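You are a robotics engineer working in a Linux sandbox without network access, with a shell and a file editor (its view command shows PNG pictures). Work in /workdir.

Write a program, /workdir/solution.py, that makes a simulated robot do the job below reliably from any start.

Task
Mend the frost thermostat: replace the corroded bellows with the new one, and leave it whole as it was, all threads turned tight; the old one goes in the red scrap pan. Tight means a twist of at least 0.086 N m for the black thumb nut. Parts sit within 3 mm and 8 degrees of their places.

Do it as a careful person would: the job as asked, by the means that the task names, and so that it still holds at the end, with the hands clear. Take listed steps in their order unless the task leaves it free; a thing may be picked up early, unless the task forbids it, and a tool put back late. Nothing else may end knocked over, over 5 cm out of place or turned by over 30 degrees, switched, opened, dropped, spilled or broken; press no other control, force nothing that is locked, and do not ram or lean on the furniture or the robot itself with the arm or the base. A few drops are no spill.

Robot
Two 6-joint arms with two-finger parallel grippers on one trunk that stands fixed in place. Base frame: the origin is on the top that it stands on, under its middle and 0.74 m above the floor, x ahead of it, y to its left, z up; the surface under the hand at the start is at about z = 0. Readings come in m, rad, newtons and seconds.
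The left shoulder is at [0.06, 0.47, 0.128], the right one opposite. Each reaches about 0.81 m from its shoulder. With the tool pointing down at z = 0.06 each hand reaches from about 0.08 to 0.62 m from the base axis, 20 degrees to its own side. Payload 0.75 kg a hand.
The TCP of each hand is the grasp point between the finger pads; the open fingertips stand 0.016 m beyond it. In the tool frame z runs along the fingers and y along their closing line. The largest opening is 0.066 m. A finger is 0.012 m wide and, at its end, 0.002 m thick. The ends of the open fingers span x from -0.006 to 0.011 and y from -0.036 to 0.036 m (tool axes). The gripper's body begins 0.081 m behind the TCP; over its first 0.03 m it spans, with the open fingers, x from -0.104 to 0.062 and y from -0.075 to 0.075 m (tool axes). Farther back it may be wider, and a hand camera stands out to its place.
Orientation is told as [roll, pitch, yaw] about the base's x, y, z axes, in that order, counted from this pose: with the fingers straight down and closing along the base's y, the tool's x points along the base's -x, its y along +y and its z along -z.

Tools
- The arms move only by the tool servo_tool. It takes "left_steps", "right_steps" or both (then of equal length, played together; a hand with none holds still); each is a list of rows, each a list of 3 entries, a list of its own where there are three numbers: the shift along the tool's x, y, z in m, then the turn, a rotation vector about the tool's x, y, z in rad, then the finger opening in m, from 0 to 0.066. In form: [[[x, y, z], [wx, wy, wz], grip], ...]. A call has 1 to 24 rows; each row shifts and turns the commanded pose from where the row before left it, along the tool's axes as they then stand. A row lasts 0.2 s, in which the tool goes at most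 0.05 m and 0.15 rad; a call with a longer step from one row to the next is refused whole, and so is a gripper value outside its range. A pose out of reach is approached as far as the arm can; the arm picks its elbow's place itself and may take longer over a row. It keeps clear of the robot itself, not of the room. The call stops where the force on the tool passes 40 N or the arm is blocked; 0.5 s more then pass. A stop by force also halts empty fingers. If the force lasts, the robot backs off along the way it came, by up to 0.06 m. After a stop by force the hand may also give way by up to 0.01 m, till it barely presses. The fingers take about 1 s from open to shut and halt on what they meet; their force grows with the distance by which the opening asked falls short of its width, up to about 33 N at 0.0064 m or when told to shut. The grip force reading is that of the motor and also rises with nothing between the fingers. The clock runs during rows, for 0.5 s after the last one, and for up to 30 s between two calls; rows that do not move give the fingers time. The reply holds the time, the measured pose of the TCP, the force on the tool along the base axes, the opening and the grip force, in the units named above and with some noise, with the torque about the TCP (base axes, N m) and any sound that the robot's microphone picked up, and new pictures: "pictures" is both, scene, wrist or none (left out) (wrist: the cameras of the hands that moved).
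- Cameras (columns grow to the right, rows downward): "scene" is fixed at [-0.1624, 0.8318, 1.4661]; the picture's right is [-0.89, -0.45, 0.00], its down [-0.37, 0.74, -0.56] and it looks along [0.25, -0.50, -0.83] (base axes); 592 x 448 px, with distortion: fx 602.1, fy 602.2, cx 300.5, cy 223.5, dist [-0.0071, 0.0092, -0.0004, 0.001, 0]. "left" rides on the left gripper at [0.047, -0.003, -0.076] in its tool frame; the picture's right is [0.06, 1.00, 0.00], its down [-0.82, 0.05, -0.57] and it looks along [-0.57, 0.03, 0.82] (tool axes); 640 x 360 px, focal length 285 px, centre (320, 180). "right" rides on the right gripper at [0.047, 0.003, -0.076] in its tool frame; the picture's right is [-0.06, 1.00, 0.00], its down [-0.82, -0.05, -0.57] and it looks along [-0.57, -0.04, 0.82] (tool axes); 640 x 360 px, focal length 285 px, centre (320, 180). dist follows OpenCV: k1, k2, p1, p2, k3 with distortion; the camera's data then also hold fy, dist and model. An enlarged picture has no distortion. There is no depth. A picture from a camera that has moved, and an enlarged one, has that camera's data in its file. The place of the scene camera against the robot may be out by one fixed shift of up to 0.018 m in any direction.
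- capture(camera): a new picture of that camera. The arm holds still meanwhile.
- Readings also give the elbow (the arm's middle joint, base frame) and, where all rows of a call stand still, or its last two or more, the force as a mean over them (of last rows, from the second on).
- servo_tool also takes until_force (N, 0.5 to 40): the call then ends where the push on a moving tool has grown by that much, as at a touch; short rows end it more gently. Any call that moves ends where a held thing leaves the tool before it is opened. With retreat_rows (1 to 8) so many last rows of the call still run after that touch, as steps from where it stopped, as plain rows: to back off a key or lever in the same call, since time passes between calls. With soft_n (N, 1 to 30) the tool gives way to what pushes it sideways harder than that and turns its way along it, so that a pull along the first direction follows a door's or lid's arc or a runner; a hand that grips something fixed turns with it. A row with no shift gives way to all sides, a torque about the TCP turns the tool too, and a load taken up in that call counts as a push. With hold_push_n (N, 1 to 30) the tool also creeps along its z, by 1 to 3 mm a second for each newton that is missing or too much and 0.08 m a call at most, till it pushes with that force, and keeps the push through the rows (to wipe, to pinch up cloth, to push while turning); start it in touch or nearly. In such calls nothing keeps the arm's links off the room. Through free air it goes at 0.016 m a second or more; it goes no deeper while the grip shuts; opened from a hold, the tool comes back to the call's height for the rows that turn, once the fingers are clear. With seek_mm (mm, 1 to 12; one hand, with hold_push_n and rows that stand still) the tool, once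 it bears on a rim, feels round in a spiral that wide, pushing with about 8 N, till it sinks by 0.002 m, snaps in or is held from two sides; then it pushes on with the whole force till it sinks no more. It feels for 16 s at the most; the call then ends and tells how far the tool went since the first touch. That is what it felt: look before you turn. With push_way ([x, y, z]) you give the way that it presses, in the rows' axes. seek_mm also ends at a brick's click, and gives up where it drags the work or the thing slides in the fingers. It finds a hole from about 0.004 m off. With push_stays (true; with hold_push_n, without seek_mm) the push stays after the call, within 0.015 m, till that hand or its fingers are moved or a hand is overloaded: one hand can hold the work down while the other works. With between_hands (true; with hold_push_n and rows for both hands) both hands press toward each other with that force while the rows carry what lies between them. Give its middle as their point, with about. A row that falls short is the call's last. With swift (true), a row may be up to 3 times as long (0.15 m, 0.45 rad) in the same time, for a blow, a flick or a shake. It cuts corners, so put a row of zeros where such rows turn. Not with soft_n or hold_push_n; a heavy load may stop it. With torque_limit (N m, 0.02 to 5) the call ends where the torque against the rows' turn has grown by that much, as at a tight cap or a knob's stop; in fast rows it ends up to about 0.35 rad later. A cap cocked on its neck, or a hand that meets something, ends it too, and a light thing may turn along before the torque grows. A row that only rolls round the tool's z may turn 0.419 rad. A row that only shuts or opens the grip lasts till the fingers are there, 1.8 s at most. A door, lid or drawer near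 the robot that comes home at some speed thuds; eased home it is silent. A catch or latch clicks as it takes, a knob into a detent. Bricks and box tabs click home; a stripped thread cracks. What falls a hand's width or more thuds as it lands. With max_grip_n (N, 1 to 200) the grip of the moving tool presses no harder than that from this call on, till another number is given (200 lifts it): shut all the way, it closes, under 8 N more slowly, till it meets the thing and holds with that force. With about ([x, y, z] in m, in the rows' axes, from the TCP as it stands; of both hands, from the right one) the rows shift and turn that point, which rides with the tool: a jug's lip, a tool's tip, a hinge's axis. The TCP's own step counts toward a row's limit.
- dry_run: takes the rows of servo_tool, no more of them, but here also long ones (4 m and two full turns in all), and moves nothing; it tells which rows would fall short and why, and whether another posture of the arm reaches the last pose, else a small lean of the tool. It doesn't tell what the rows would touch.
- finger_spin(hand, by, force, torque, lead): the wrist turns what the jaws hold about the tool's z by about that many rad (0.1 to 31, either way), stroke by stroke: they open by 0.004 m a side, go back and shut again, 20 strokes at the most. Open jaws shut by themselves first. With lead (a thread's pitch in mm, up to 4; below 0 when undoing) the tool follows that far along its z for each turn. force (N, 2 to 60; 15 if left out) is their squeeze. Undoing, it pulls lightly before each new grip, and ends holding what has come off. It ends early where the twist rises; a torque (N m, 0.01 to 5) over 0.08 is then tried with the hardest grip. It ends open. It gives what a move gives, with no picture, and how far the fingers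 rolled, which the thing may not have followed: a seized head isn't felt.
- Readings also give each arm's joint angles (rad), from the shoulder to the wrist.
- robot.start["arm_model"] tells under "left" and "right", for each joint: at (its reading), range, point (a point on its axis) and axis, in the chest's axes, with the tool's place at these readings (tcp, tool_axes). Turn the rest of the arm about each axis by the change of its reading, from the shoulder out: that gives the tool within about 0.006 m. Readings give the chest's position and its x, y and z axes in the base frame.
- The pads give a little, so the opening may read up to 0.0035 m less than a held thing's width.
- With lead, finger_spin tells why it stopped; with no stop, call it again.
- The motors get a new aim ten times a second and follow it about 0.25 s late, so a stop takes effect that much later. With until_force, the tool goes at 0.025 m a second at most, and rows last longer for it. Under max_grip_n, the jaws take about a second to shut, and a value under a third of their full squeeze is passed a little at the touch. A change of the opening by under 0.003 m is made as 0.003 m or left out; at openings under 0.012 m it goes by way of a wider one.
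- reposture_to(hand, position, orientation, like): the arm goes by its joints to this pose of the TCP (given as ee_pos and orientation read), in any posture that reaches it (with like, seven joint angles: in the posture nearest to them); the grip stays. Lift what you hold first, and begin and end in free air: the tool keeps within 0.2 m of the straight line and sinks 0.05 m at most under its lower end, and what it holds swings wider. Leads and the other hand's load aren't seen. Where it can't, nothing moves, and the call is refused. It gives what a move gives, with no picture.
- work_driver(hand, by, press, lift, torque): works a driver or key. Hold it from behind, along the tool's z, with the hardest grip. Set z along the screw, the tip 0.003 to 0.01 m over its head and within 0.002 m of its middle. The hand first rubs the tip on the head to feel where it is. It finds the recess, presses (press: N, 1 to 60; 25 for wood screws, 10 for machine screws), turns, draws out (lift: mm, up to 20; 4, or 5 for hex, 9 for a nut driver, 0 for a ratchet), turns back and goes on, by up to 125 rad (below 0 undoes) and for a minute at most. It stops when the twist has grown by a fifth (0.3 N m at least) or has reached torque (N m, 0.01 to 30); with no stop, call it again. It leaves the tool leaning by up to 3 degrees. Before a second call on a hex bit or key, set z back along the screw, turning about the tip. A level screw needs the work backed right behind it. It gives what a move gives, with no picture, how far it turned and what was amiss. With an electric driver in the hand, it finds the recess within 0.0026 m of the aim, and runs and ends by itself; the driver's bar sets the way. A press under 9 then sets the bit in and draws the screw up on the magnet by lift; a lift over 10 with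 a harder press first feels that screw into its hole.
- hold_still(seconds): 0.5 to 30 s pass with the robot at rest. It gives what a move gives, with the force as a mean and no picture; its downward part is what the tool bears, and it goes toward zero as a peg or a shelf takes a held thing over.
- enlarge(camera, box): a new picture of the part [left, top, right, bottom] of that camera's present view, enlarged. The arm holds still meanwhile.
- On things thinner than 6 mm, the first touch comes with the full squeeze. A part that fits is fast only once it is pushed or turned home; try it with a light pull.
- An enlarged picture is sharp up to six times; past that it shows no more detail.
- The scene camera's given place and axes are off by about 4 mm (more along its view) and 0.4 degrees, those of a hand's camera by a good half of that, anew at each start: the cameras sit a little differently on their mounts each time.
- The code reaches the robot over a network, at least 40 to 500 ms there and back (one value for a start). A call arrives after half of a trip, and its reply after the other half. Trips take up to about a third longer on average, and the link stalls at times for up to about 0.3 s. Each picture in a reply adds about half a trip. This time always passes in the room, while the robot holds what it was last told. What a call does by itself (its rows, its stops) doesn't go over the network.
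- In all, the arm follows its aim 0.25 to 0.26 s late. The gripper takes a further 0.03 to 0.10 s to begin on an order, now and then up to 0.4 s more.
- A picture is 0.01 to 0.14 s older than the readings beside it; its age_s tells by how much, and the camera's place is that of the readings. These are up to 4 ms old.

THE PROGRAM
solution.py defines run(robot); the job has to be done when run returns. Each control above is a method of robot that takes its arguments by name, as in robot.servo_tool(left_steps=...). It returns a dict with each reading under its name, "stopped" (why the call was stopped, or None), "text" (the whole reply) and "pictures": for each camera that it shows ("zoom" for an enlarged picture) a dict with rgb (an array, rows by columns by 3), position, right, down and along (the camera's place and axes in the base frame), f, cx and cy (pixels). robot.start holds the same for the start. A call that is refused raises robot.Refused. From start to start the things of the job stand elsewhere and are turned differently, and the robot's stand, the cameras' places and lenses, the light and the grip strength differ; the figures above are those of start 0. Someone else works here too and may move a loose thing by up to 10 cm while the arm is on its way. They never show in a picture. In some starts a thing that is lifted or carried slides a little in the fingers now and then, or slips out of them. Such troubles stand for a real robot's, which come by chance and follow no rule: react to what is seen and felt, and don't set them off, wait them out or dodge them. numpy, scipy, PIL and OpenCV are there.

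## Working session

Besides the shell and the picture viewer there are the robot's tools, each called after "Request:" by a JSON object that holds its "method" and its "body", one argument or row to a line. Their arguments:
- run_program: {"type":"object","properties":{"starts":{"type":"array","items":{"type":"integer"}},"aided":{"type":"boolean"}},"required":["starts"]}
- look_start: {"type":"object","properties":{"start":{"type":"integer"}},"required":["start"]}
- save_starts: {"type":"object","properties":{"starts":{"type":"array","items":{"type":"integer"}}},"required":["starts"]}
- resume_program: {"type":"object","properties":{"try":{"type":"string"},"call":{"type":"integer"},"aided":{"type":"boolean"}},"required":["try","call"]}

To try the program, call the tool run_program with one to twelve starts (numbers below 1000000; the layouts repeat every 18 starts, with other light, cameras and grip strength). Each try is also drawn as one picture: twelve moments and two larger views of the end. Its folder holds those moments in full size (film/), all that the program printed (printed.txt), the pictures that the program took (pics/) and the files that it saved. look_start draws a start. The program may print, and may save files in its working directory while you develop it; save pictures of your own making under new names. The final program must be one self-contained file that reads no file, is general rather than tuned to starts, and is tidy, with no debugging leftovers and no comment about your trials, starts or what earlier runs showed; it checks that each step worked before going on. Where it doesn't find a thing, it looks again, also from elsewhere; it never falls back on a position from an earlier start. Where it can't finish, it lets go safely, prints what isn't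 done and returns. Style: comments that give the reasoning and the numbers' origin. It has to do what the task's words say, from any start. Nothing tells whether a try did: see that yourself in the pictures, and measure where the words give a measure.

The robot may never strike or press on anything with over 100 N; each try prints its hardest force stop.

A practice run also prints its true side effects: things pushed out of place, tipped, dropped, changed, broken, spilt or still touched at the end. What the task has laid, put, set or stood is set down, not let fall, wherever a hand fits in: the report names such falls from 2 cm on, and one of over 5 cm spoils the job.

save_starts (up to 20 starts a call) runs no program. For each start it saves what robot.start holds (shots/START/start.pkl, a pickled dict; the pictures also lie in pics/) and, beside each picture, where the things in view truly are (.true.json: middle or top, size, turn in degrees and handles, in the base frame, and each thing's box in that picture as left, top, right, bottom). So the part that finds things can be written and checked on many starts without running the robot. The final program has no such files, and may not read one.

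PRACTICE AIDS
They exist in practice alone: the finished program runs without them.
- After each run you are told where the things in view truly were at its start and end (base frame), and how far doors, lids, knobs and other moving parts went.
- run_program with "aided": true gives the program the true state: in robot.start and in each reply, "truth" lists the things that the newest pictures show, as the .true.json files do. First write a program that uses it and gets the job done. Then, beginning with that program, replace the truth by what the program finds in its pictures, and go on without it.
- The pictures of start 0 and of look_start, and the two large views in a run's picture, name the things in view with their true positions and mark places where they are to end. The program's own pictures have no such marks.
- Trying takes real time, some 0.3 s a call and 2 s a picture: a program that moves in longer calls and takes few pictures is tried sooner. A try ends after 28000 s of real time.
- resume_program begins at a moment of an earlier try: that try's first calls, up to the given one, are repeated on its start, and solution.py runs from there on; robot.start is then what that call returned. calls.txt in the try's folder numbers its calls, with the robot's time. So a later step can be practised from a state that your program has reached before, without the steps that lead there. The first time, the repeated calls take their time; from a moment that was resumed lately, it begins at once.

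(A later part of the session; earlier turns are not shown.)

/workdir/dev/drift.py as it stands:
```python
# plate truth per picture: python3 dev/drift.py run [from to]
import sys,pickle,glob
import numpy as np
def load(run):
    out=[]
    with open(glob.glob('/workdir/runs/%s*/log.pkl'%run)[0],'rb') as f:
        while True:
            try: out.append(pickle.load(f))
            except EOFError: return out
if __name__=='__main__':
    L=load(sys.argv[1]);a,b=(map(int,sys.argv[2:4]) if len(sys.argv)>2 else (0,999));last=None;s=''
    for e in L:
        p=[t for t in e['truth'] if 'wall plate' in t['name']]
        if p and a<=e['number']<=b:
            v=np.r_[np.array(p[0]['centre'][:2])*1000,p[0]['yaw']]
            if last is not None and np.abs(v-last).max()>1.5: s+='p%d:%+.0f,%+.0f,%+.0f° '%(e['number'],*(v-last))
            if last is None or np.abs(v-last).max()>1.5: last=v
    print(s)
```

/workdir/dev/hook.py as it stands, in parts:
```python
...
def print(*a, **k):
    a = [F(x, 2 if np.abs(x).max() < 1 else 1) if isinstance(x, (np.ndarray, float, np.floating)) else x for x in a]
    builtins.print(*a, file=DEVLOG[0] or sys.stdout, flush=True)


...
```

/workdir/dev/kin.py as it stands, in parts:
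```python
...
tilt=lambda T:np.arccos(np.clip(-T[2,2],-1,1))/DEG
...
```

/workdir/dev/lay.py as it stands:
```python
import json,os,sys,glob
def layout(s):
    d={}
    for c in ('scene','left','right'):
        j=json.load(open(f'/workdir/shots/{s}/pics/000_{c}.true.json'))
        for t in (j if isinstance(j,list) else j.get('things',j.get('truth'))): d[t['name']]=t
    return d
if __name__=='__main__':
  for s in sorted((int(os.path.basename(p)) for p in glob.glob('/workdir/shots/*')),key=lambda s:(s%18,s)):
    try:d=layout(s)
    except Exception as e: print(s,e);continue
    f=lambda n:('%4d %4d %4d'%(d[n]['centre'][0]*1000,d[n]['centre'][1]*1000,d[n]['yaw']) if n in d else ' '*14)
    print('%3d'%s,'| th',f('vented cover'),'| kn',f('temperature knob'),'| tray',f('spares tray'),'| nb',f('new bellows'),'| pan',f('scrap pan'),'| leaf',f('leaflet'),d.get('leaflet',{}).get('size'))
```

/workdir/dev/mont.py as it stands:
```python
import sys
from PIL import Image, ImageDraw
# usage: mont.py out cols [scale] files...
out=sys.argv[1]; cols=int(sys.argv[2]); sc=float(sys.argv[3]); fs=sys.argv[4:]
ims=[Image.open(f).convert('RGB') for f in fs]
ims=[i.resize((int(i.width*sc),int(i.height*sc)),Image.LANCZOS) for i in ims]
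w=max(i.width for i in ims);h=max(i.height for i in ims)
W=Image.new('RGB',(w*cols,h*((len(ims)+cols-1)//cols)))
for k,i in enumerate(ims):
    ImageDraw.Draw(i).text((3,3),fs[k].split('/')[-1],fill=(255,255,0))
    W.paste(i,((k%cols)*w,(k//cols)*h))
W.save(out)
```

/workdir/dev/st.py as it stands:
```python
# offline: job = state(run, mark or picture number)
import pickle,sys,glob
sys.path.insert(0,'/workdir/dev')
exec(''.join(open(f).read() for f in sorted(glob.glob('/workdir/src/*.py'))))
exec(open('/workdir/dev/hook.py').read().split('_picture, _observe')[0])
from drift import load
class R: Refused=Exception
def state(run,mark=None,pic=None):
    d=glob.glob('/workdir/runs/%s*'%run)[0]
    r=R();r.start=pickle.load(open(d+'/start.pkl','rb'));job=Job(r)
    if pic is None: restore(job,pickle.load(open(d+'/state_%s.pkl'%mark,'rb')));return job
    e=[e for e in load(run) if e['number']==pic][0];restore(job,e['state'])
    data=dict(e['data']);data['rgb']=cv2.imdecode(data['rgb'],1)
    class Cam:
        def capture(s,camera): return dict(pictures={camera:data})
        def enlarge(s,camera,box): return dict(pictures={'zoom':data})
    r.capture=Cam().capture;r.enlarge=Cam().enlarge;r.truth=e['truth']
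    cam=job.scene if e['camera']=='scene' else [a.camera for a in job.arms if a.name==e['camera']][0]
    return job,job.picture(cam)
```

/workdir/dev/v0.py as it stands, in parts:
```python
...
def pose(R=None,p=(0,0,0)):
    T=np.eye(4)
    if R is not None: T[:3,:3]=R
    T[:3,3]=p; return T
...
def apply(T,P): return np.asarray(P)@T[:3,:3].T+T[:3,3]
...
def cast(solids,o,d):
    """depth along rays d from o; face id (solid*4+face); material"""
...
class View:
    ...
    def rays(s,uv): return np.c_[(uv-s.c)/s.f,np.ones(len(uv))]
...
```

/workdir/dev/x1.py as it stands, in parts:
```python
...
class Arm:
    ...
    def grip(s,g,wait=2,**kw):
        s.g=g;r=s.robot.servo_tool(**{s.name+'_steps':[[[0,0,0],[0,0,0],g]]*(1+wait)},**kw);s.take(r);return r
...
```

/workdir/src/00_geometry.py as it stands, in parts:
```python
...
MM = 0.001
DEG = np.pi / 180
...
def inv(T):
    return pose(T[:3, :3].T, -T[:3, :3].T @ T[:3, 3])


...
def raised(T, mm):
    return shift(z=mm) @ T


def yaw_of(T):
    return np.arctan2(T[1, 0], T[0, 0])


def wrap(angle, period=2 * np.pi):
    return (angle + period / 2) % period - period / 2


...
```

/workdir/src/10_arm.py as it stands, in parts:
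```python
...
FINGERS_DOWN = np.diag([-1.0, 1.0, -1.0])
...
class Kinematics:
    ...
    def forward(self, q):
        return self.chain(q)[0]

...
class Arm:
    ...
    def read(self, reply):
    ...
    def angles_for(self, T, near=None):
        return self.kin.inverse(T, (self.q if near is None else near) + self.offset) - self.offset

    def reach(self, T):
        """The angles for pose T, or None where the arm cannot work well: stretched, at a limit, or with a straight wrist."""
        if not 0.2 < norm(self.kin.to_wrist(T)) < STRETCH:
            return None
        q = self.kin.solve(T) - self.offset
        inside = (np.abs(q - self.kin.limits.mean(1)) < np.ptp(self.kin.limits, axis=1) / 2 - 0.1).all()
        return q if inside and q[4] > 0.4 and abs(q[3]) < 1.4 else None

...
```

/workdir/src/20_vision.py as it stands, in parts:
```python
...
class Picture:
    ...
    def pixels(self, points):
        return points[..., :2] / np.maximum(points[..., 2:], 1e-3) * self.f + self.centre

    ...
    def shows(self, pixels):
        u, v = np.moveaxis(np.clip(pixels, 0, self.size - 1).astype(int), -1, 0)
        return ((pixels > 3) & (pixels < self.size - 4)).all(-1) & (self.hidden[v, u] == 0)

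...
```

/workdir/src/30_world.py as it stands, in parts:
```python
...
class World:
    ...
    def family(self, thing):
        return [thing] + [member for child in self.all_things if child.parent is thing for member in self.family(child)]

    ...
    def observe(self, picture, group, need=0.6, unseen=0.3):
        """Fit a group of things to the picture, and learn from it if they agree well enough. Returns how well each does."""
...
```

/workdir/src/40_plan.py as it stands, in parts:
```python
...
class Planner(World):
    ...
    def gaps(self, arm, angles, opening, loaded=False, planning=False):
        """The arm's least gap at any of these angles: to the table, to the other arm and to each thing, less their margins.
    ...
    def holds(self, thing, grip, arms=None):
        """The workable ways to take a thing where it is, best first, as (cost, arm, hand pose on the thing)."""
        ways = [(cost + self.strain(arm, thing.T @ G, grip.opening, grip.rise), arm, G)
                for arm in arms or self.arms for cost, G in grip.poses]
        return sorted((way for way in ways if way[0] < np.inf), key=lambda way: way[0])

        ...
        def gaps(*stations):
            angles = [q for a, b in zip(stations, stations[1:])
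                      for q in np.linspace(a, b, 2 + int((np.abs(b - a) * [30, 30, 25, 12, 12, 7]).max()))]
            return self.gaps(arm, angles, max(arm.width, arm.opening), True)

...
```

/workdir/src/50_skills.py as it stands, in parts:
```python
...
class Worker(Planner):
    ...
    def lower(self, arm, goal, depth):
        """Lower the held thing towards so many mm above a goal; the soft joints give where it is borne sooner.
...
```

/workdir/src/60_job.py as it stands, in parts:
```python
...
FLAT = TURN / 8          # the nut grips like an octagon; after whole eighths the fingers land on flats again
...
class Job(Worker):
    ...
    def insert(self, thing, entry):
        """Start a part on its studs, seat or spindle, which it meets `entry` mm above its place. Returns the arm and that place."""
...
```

View /tmp/m.png

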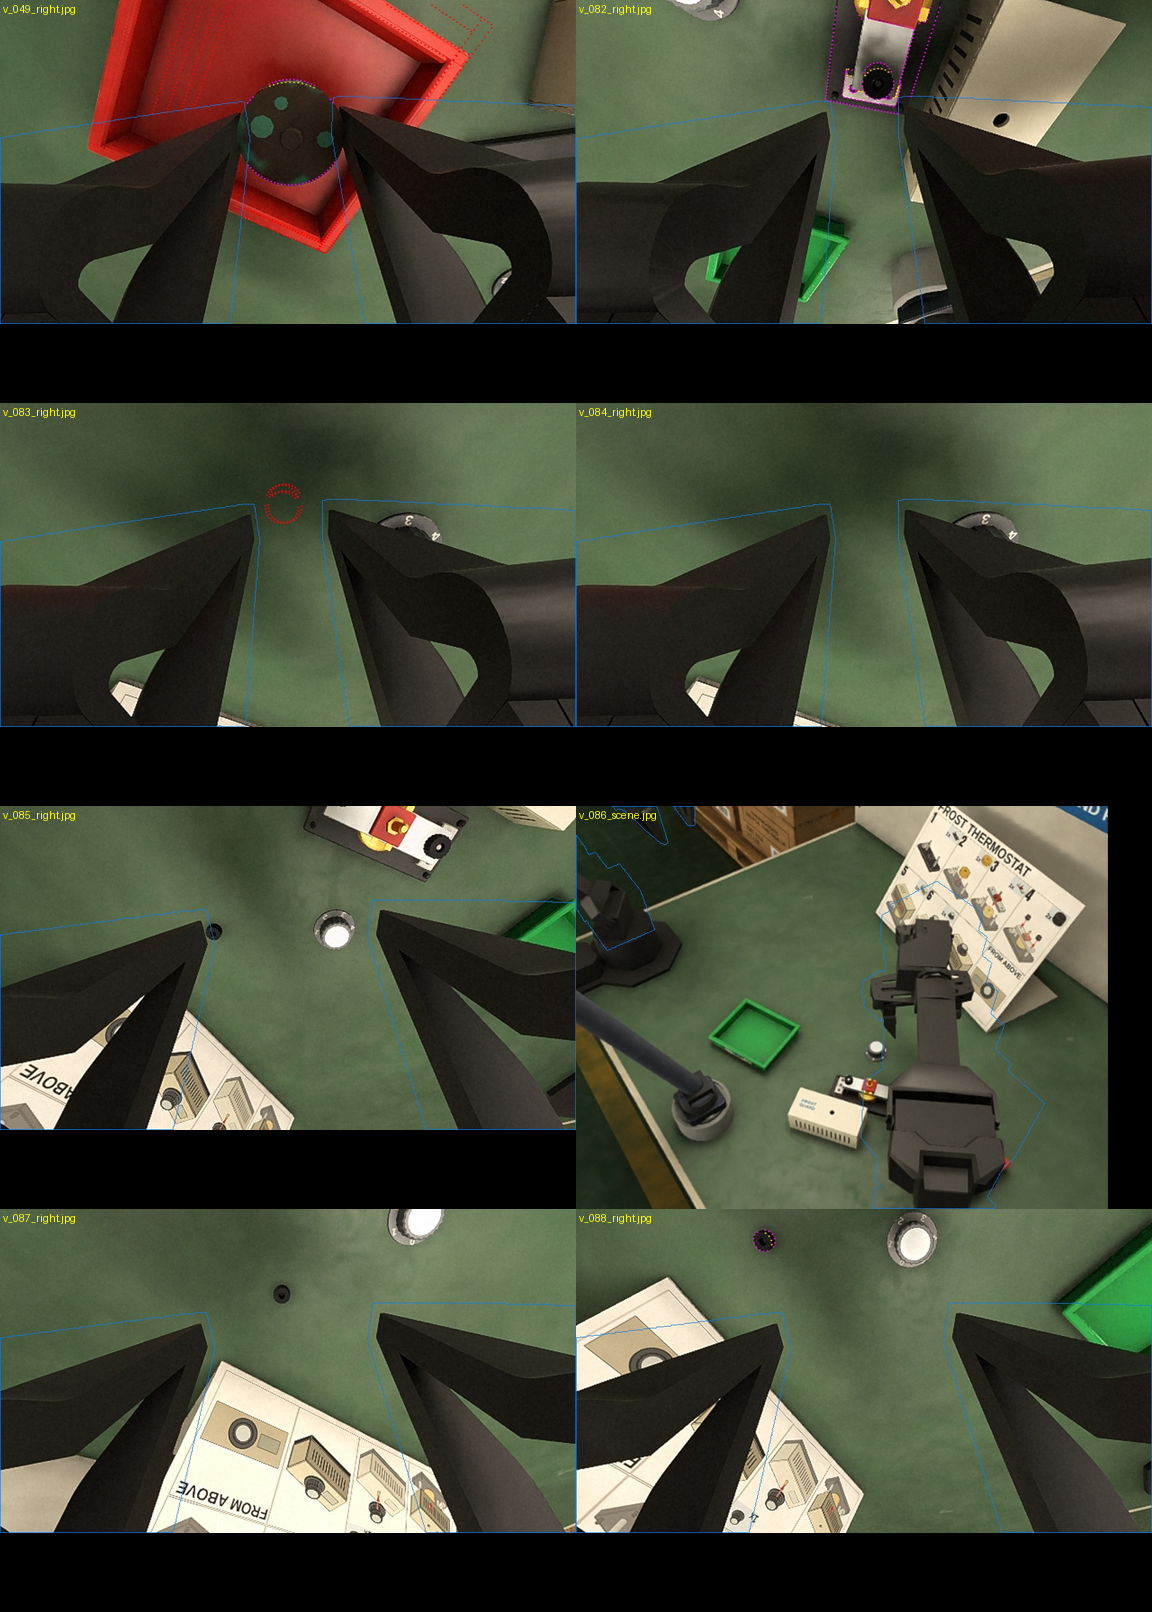

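```bash
cd /workdir
python3 - <<'E'
import sys;sys.path.insert(0,'dev')
from drift import load
from lay import layout
for r in ('052_start0','052_start1','052_start3'):
    for e in load(r):
        s=[(t['yaw']) for t in e['truth'] if 'nut' in t['name']];p=[t['yaw'] for t in e['truth'] if 'wall plate' in t['name']]
        if len(s)==2: print(r,e['number'],s,p);break
for s in (8,9,10,17):
    d=layout(s)
    if s!=10:d.update(layout(s+18))
    print(s,{k:(v.get('centre',v.get('top'))[:2],v['yaw']) for k,v in d.items() if k in('vented cover','spares tray','scrap pan','leaflet')})
E
cat /tmp/k1.txt | tail -2 | cut -c1-300; python3 dev/mont.py /tmp/m.png 2 1 shots/8/pics/*scene.png shots/9/pics/*scene.png shots/10/pics/*scene.png shots/17/pics/*scene.png
```

```text
052_start0 23 [-73.0, -73.0] [-73.0]
052_start1 17 [-57.0, -57.0] [-57.0]
052_start3 22 [-63.0, -63.0] [-63.0]
8 {'vented cover': ([0.387, -0.002], -109.0), 'scrap pan': ([0.29, -0.27], -90.0), 'spares tray': ([0.203, 0.208], -76.0), 'leaflet': ([0.613, -0.101], -85.0)}
9 {'vented cover': ([0.125, -0.053], 77.0), 'spares tray': ([0.107, -0.276], 69.0), 'scrap pan': ([0.06, 0.27], 90.0)}
10 {'vented cover': ([0.093, 0.049], -87.0), 'leaflet': ([0.32, 0.082], -74.0), 'scrap pan': ([0.04, -0.27], -90.0)}
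17 {'vented cover': ([0.137, -0.024], 168.0), 'scrap pan': ([0.06, 0.17], 90.0), 'spares tray': ([0.019, -0.232], 104.0)}
7 19s kR x38 t30/24 | PkL87 | bR x26 t30/45 | PcR135 | nR315 | PtR91 | nR315 | PtR54 | PbR181 | FcR t0 | FnR t0 | FbR t0 | FtR t0 | nR315 | nR315 | FtR t0 | nR315 | nR315 | FcR t0 | FkR t12
8 21s kL x-26 t30/24 | PkR90 | bL x-14 t30/30 | PcL121 | nL315 | PtL76 | nR315 | PtR60 | PbL134 | FcR t12 | FnL t12 | FbL t12 | FtL t0 | nL315 | nL315 | FtR t0 | nR315 | nR315 | FcL t15 | FkR t12
```

View /tmp/m.png

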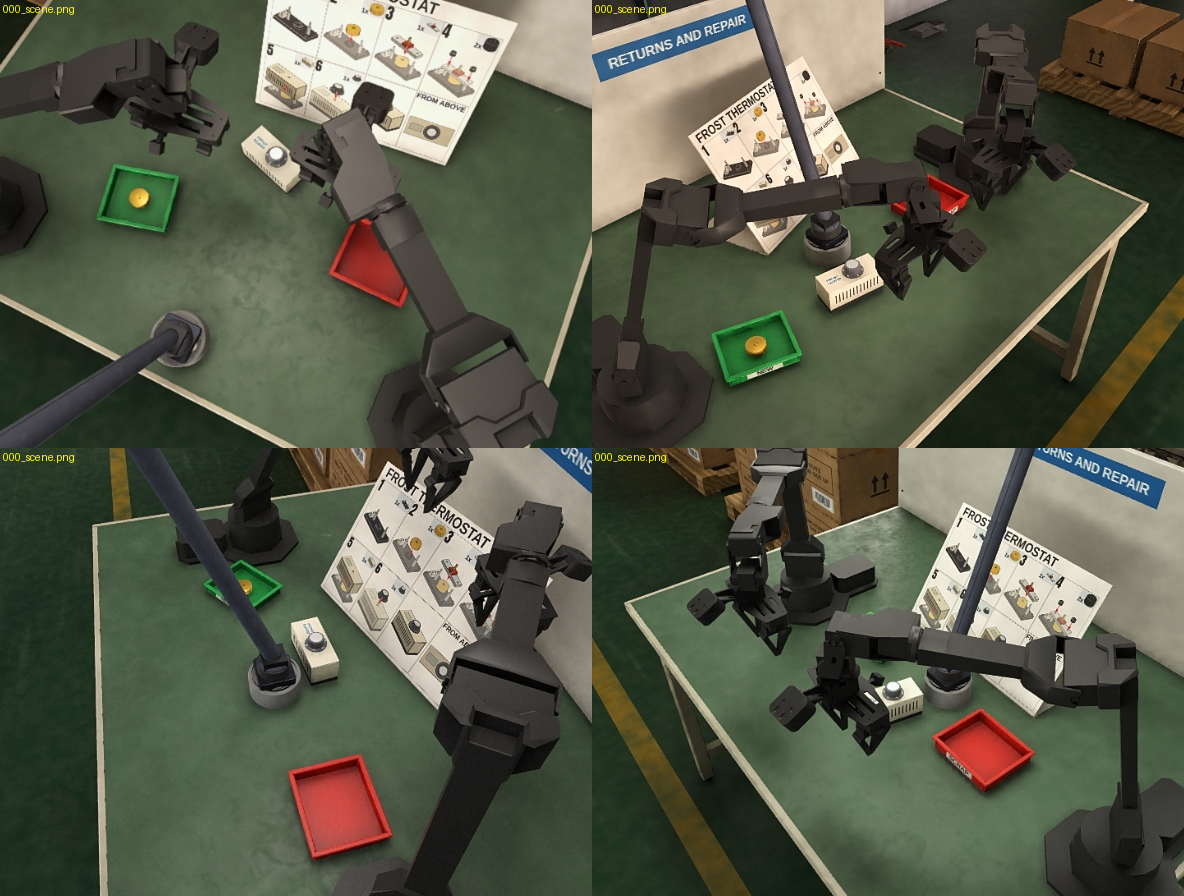

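```bash
cd /workdir && cat > dev/kin_extra.py <<'E'
if os.environ.get('DBG'):
    def two(self,lower,upper,grip):
        names=['table','other']+[t.name for t in self.things]
        for arm in self.arms:
            for th,g in ((lower,lower.grip),(upper,grip)):
                H=self.holds(th,g,[arm]);print(arm.name,th.name,len(H),[(round(c,1),round(G[0,3]*1000),round(yaw_of(G@pose(FINGERS_DOWN))/DEG),round(tilt(G))) for c,_,G in H[:40 if th is lower else 12]])
        return _two(self,lower,upper,grip)
    _two=Job.two_holds;Job.two_holds=two
E
DBG=1 OMP_NUM_THREADS=1 python3 dev/kin.py 10 | cut -c1-900 | sed 's/np.float64//g'; python3 - <<'E'
import pickle
for s in (6,9,17,10,24,27,35):
    d=pickle.load(open(f'/workdir/shots/{s}/start.pkl','rb'));print(s,d['left_ee_pos'],d['right_ee_pos'])
E
```

```text
left cover 6 [((1.1), 6, 0, 15), ((1.4), -4, 0, 0), ((1.6), -6, 0, 15), ((2.0), 18, 0, 15), ((2.9), -16, 0, 0), ((3.5), -18, 0, 15)]
left knob 110 [((0.7), 2, -15, 0), ((0.7), 2, 15, 0), ((0.7), 2, 0, 0), ((0.7), 2, -30, 0), ((0.7), 2, 30, 0), ((0.7), 2, 45, 0), ((0.8), 1, 60, 0), ((0.8), 1, 75, 0), ((0.8), 0, 0, 12), ((0.8), 0, 15, 12), ((0.8), 0, 90, 0), ((0.9), 0, -15, 12)]
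right cover 3 [((1.8), -8, 180, 0), ((2.5), 13, 180, 15), ((3.4), -20, 180, 0)]
right knob 91 [((0.8), -2, 180, 0), ((0.8), -2, 150, 0), ((0.8), -2, -165, 0), ((0.8), -2, 135, 0), ((0.8), -2, 165, 0), ((0.8), -2, -150, 0), ((0.8), -2, -135, 0), ((0.8), -1, 120, 0), ((0.8), -1, -120, 0), ((0.9), 0, -165, 12), ((0.9), -1, 105, 0), ((0.9), 0, -150, 12)]
10 5s !! take off the knob: the two hands cannot both get at the thermostat
6 [0.3684, 0.1992, 0.2114] [0.3482, -0.0633, 0.2098]
9 [0.3353, 0.1152, 0.2599] [0.3381, -0.1046, 0.2112]
17 [0.3267, 0.1367, 0.2116] [0.3249, -0.141, 0.2115]
10 [0.2785, 0.0824, 0.3248] [0.3251, -0.1406, 0.2117]
24 [0.3453, 0.2374, 0.2519] [0.3352, -0.1133, 0.2107]
27 [0.3348, 0.1159, 0.2109] [0.3263, -0.137, 0.2119]
35 [0.3083, 0.1745, 0.2606] [0.3337, -0.119, 0.2113]
```

```bash
cd /workdir && cat > dev/kin_extra.py <<'E'
if os.environ.get('DBG'):
    def two(self,lower,upper,grip):
        names=['table','other']+[t.name for t in self.things]
        for arm in self.arms:
            for c,G in lower.grip.poses:
                if 29<tilt(G)<46 and abs(G[0,3])>0.02:
                    T=lower.T@G;q=arm.reach(T);q2=arm.reach(raised(T,lower.grip.rise))
                    if q is None or q2 is None: continue
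                    g=self.gaps(arm,[q,q2],lower.grip.opening,planning=True)
                    print(arm.name,round(G[0,3]*1000),round(yaw_of(G@pose(FINGERS_DOWN))/DEG),round(tilt(G)),G[0,2].round(1),{n:round(x*1000) for n,x in zip(names,g) if x<0})
        return _two(self,lower,upper,grip)
    _two=Job.two_holds;Job.two_holds=two
E
DBG=1 OMP_NUM_THREADS=1 python3 dev/kin.py 10 | cut -c1-200 | sed 's/np.float64//g'; ls runs/03[23]_start46/; python3 dev/mont.py /tmp/m.png 2 1 shots/10/pics/*left.png shots/10/pics/*right.png
```

```text
left 26 0 30 -0.5 {"post's foot": -11}
left 38 0 30 -0.5 {"post's foot": -7}
right 26 0 30 -0.5 {"post's foot": -11}
right 38 0 30 -0.5 {"post's foot": -7}
right 50 0 30 -0.5 {"post's foot": -1}
right 21 180 30 -0.5 {"post's foot": -11}
right 33 180 30 -0.5 {"post's foot": -6}
right 45 180 30 -0.5 {"post's foot": -1}
10 3s !! take off the knob: the two hands cannot both get at the thermostat
calls.txt
dev.txt
film.png
log.pkl
printed.txt
solution.py
start.pkl
state_0.pkl
v_001_scene.jpg
v_002_left.jpg
v_003_right.jpg
v_004_left.jpg
v_005_right.jpg
v_006_left.jpg
v_007_right.jpg
v_008_left.jpg
v_009_right.jpg
v_010_left.jpg
v_011_right.jpg
```

```bash
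cd /workdir && cat > dev/kin_extra.py <<'E'
if os.environ.get('DBG'):
    def route(self,arm,goal):
        try: return _route(self,arm,goal)
        except Trouble:
            names=['table','other']+[t.name for t in self.things]
            print(arm.T[:3,3],arm.T[:3,2],arm.other.T[:3,3],arm.other.T[:3,2],arm.kin.forward(goal)[:3,3],arm.q,goal)
            for tag,q in (('here',arm.q),('goal',goal)):
                for mm in (0,10,20,40,70,100):
                    print(tag,mm,{n:round(x*1000) for n,x in zip(names,self.gaps(arm,[arm.angles_for(raised(arm.kin.forward(q),mm),q)],arm.width,True)) if x<.013})
            raise
    _route=Job.route;Job.route=route
E
DBG=1 OMP_NUM_THREADS=1 python3 dev/kin.py 17 | cut -c1-250 | sed 's/np.float64//g'
```

```text
[ 0.13 -0.02  0.1 ] [ 0.4  -0.08 -0.91] [ 0.16 -0.03  0.05] [-0.49  0.1  -0.87] [0.17 0.08 0.04] [ 1.6   0.47  1.39 -0.44  1.24  1.52] [ 1.48  0.25  1.97 -0.53  0.87  1.61]
here 0 {'other': 11}
here 10 {'other': 11}
here 20 {'other': 10}
here 40 {'other': -4}
here 70 {'other': -14}
here 100 {'other': 2}
goal 0 {}
goal 10 {}
goal 20 {}
goal 40 {}
goal 70 {}
goal 100 {}
17 9s kR x-26 t30/24 | PkL114 | !! take off the knob: there is no clear way for the left arm
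```

```bash
cd /workdir && cat > /tmp/a.py <<'E'
exec(open('/workdir/dev/st.py').read())
def ring(job,p):
    turns,radii=np.meshgrid(np.arange(360)*DEG,np.linspace(15.5,21.8,20)*MM)
    pts=np.stack([radii*np.cos(turns),radii*np.sin(turns),0*radii+2.2*MM],-1).reshape(-1,3)
    C=inv(p.camera.T);seen=apply(C@job.knob.T,pts);at=p.pixels(seen)
    depth=cast([(t.solids,C@t.T) for t in job.things],p.rays(at))[0]
    ok=(p.shows(at)&(depth>seen[:,2]-1*MM)).reshape(turns.shape)
    return cv2.remap(p.rgb,at.reshape(*turns.shape,2).astype(np.float32),None,cv2.INTER_CUBIC)*ok[...,None]
rows=[]
for run,pics in (('052_start0',(5,6,7,8,11,13,114,115,117)),('052_start1',(5,7,12,110,111,113))):
    for n in pics:
        job,p=state(run,pic=n)
        if p.camera.parent and job.load(p.camera.parent): job.observe(p,[job.knob])
        elif job.knob.parent is None: job.observe(p,[job.knob])
        else: job.observe(p,job.family(job.plate))
        r=cv2.resize(ring(job,p),None,fx=3,fy=2.5)[::-1].copy();cv2.putText(r,str(n),(0,12),0,.5,(255,255,0));rows.append(r)
cv2.imwrite('/tmp/m.png',np.vstack(rows)[...,::-1])
for run in ('052_start0','052_start1','052_start3'):
    txt=open('/workdir/runs/%s/dev.txt'%run).read().split('\n')
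    L={e['number']:e for e in load(run)}
    for step in (4,5):
        i=[k for k,l in enumerate(txt) if l.startswith('STEP %d'%step)][0]
        j=[k for k,l in enumerate(txt) if k>i and 'stroke' in l][0]
        n=int([l for l in txt[i:j] if l.startswith('  p')][-1].split()[0][1:])
        job,p=state(run,pic=n);arm=p.camera.parent
        y=[[t['yaw'] for t in L[m]['truth'] if 'wall plate' in t['name']] for m in (n,n+1)]
        print(run,step,'hand-plate %.0f'%(wrap(yaw_of(inv(job.plate.T)@arm.T),FLAT)/DEG),txt[j].split()[-1],y)
E
OMP_NUM_THREADS=1 python3 /tmp/a.py
```

```text
052_start0 4 hand-plate 9 0.0140 [[-73.0], [-73.0]]
052_start0 5 hand-plate -6 0.0140 [[-71.0], [-69.0]]
052_start1 4 hand-plate 8 0.0139 [[-57.0], [-57.0]]
052_start1 5 hand-plate -4 0.0139 [[-54.0], [-53.0]]
052_start3 4 hand-plate -22 0.0138 [[-63.0], [-63.0]]
052_start3 5 hand-plate 6 0.0138 [[-61.0], [-78.0]]
```

View /tmp/m.png

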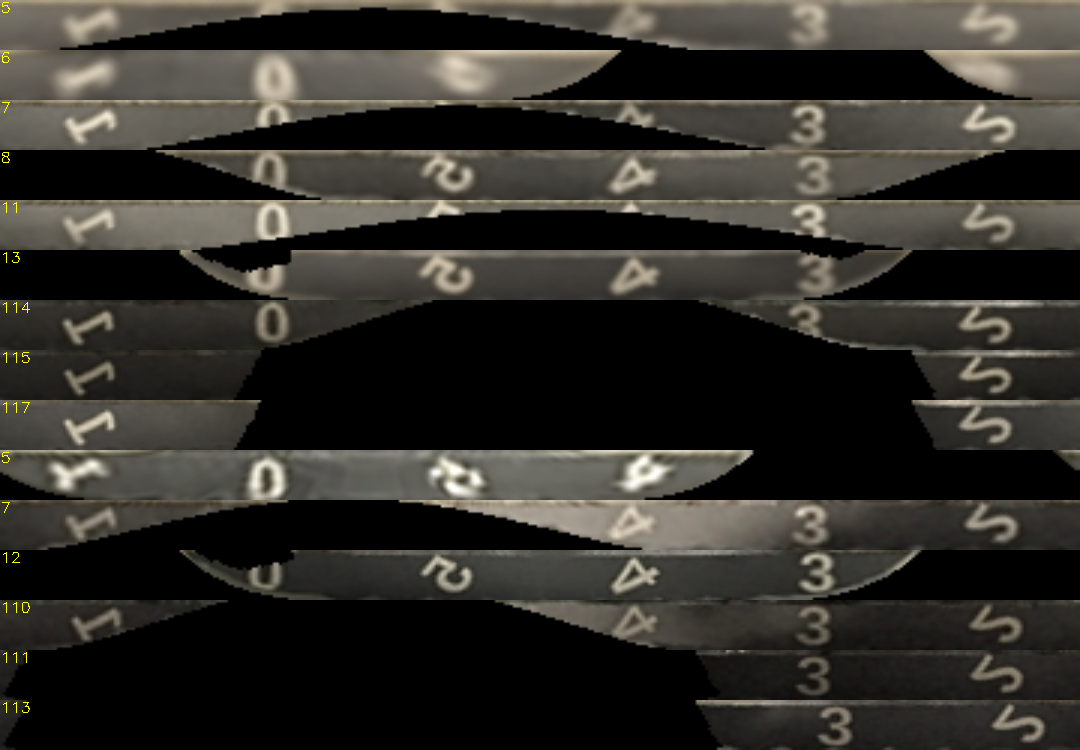

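```bash
cd /workdir && python3 - <<'E'
import cv2,numpy as np,glob
rows=[]
for r,ns in (('052_start1',(111,112,113)),('052_start0',(115,117,118))):
    rows.append(np.hstack([cv2.resize(cv2.imread(glob.glob('runs/%s/v_%03d*'%(r,n))[0])[70:330,350:610],None,fx=1.8,fy=1.8,interpolation=cv2.INTER_CUBIC) for n in ns]))
cv2.imwrite('/tmp/m.png',np.vstack(rows))
E
grep "p11[0-5]" runs/052_start1/dev.txt
```

```text
  p110 c564 r knob 0.96 n=193 d=-0.2,-0.9,0.5 0.0 e -3,-4,0 -2
  p111 c572 r knob 0.85 n=168 d=0.0,-0.1,-0.5 0.8 e -4,-4,0 -2
  p112 c574 r knob 0.78 n=159 d=-0.0,0.0,-0.2 0.2 e -3,-3,1 -8
  p112 c574 r thermo 0.98 n=179 d=0.2,-0.3,-0.3 0.3 e -3,-4,0 -0
  p113 c577 r knob 0.62 n=159 d=-0.0,0.1,-0.1 0.1 e -3,-3,1 -9
  p113 c577 r thermo 0.96 n=88 d=-0.1,0.2,-0.0 0.0 e -3,-4,0 -0
  p114 c580 r knob 0.64 n=158 d=0.0,-0.0,-0.1 0.1 e -3,-4,1 -9
  p114 c580 r thermo 0.96 n=83 d=0.1,-0.2,0.0 0.1 e -3,-4,0 -0
  p115 c588 r thermo 0.92 n=295 d=0.7,-1.4,-0.3 0.3 e -2,-3,0 -0
```

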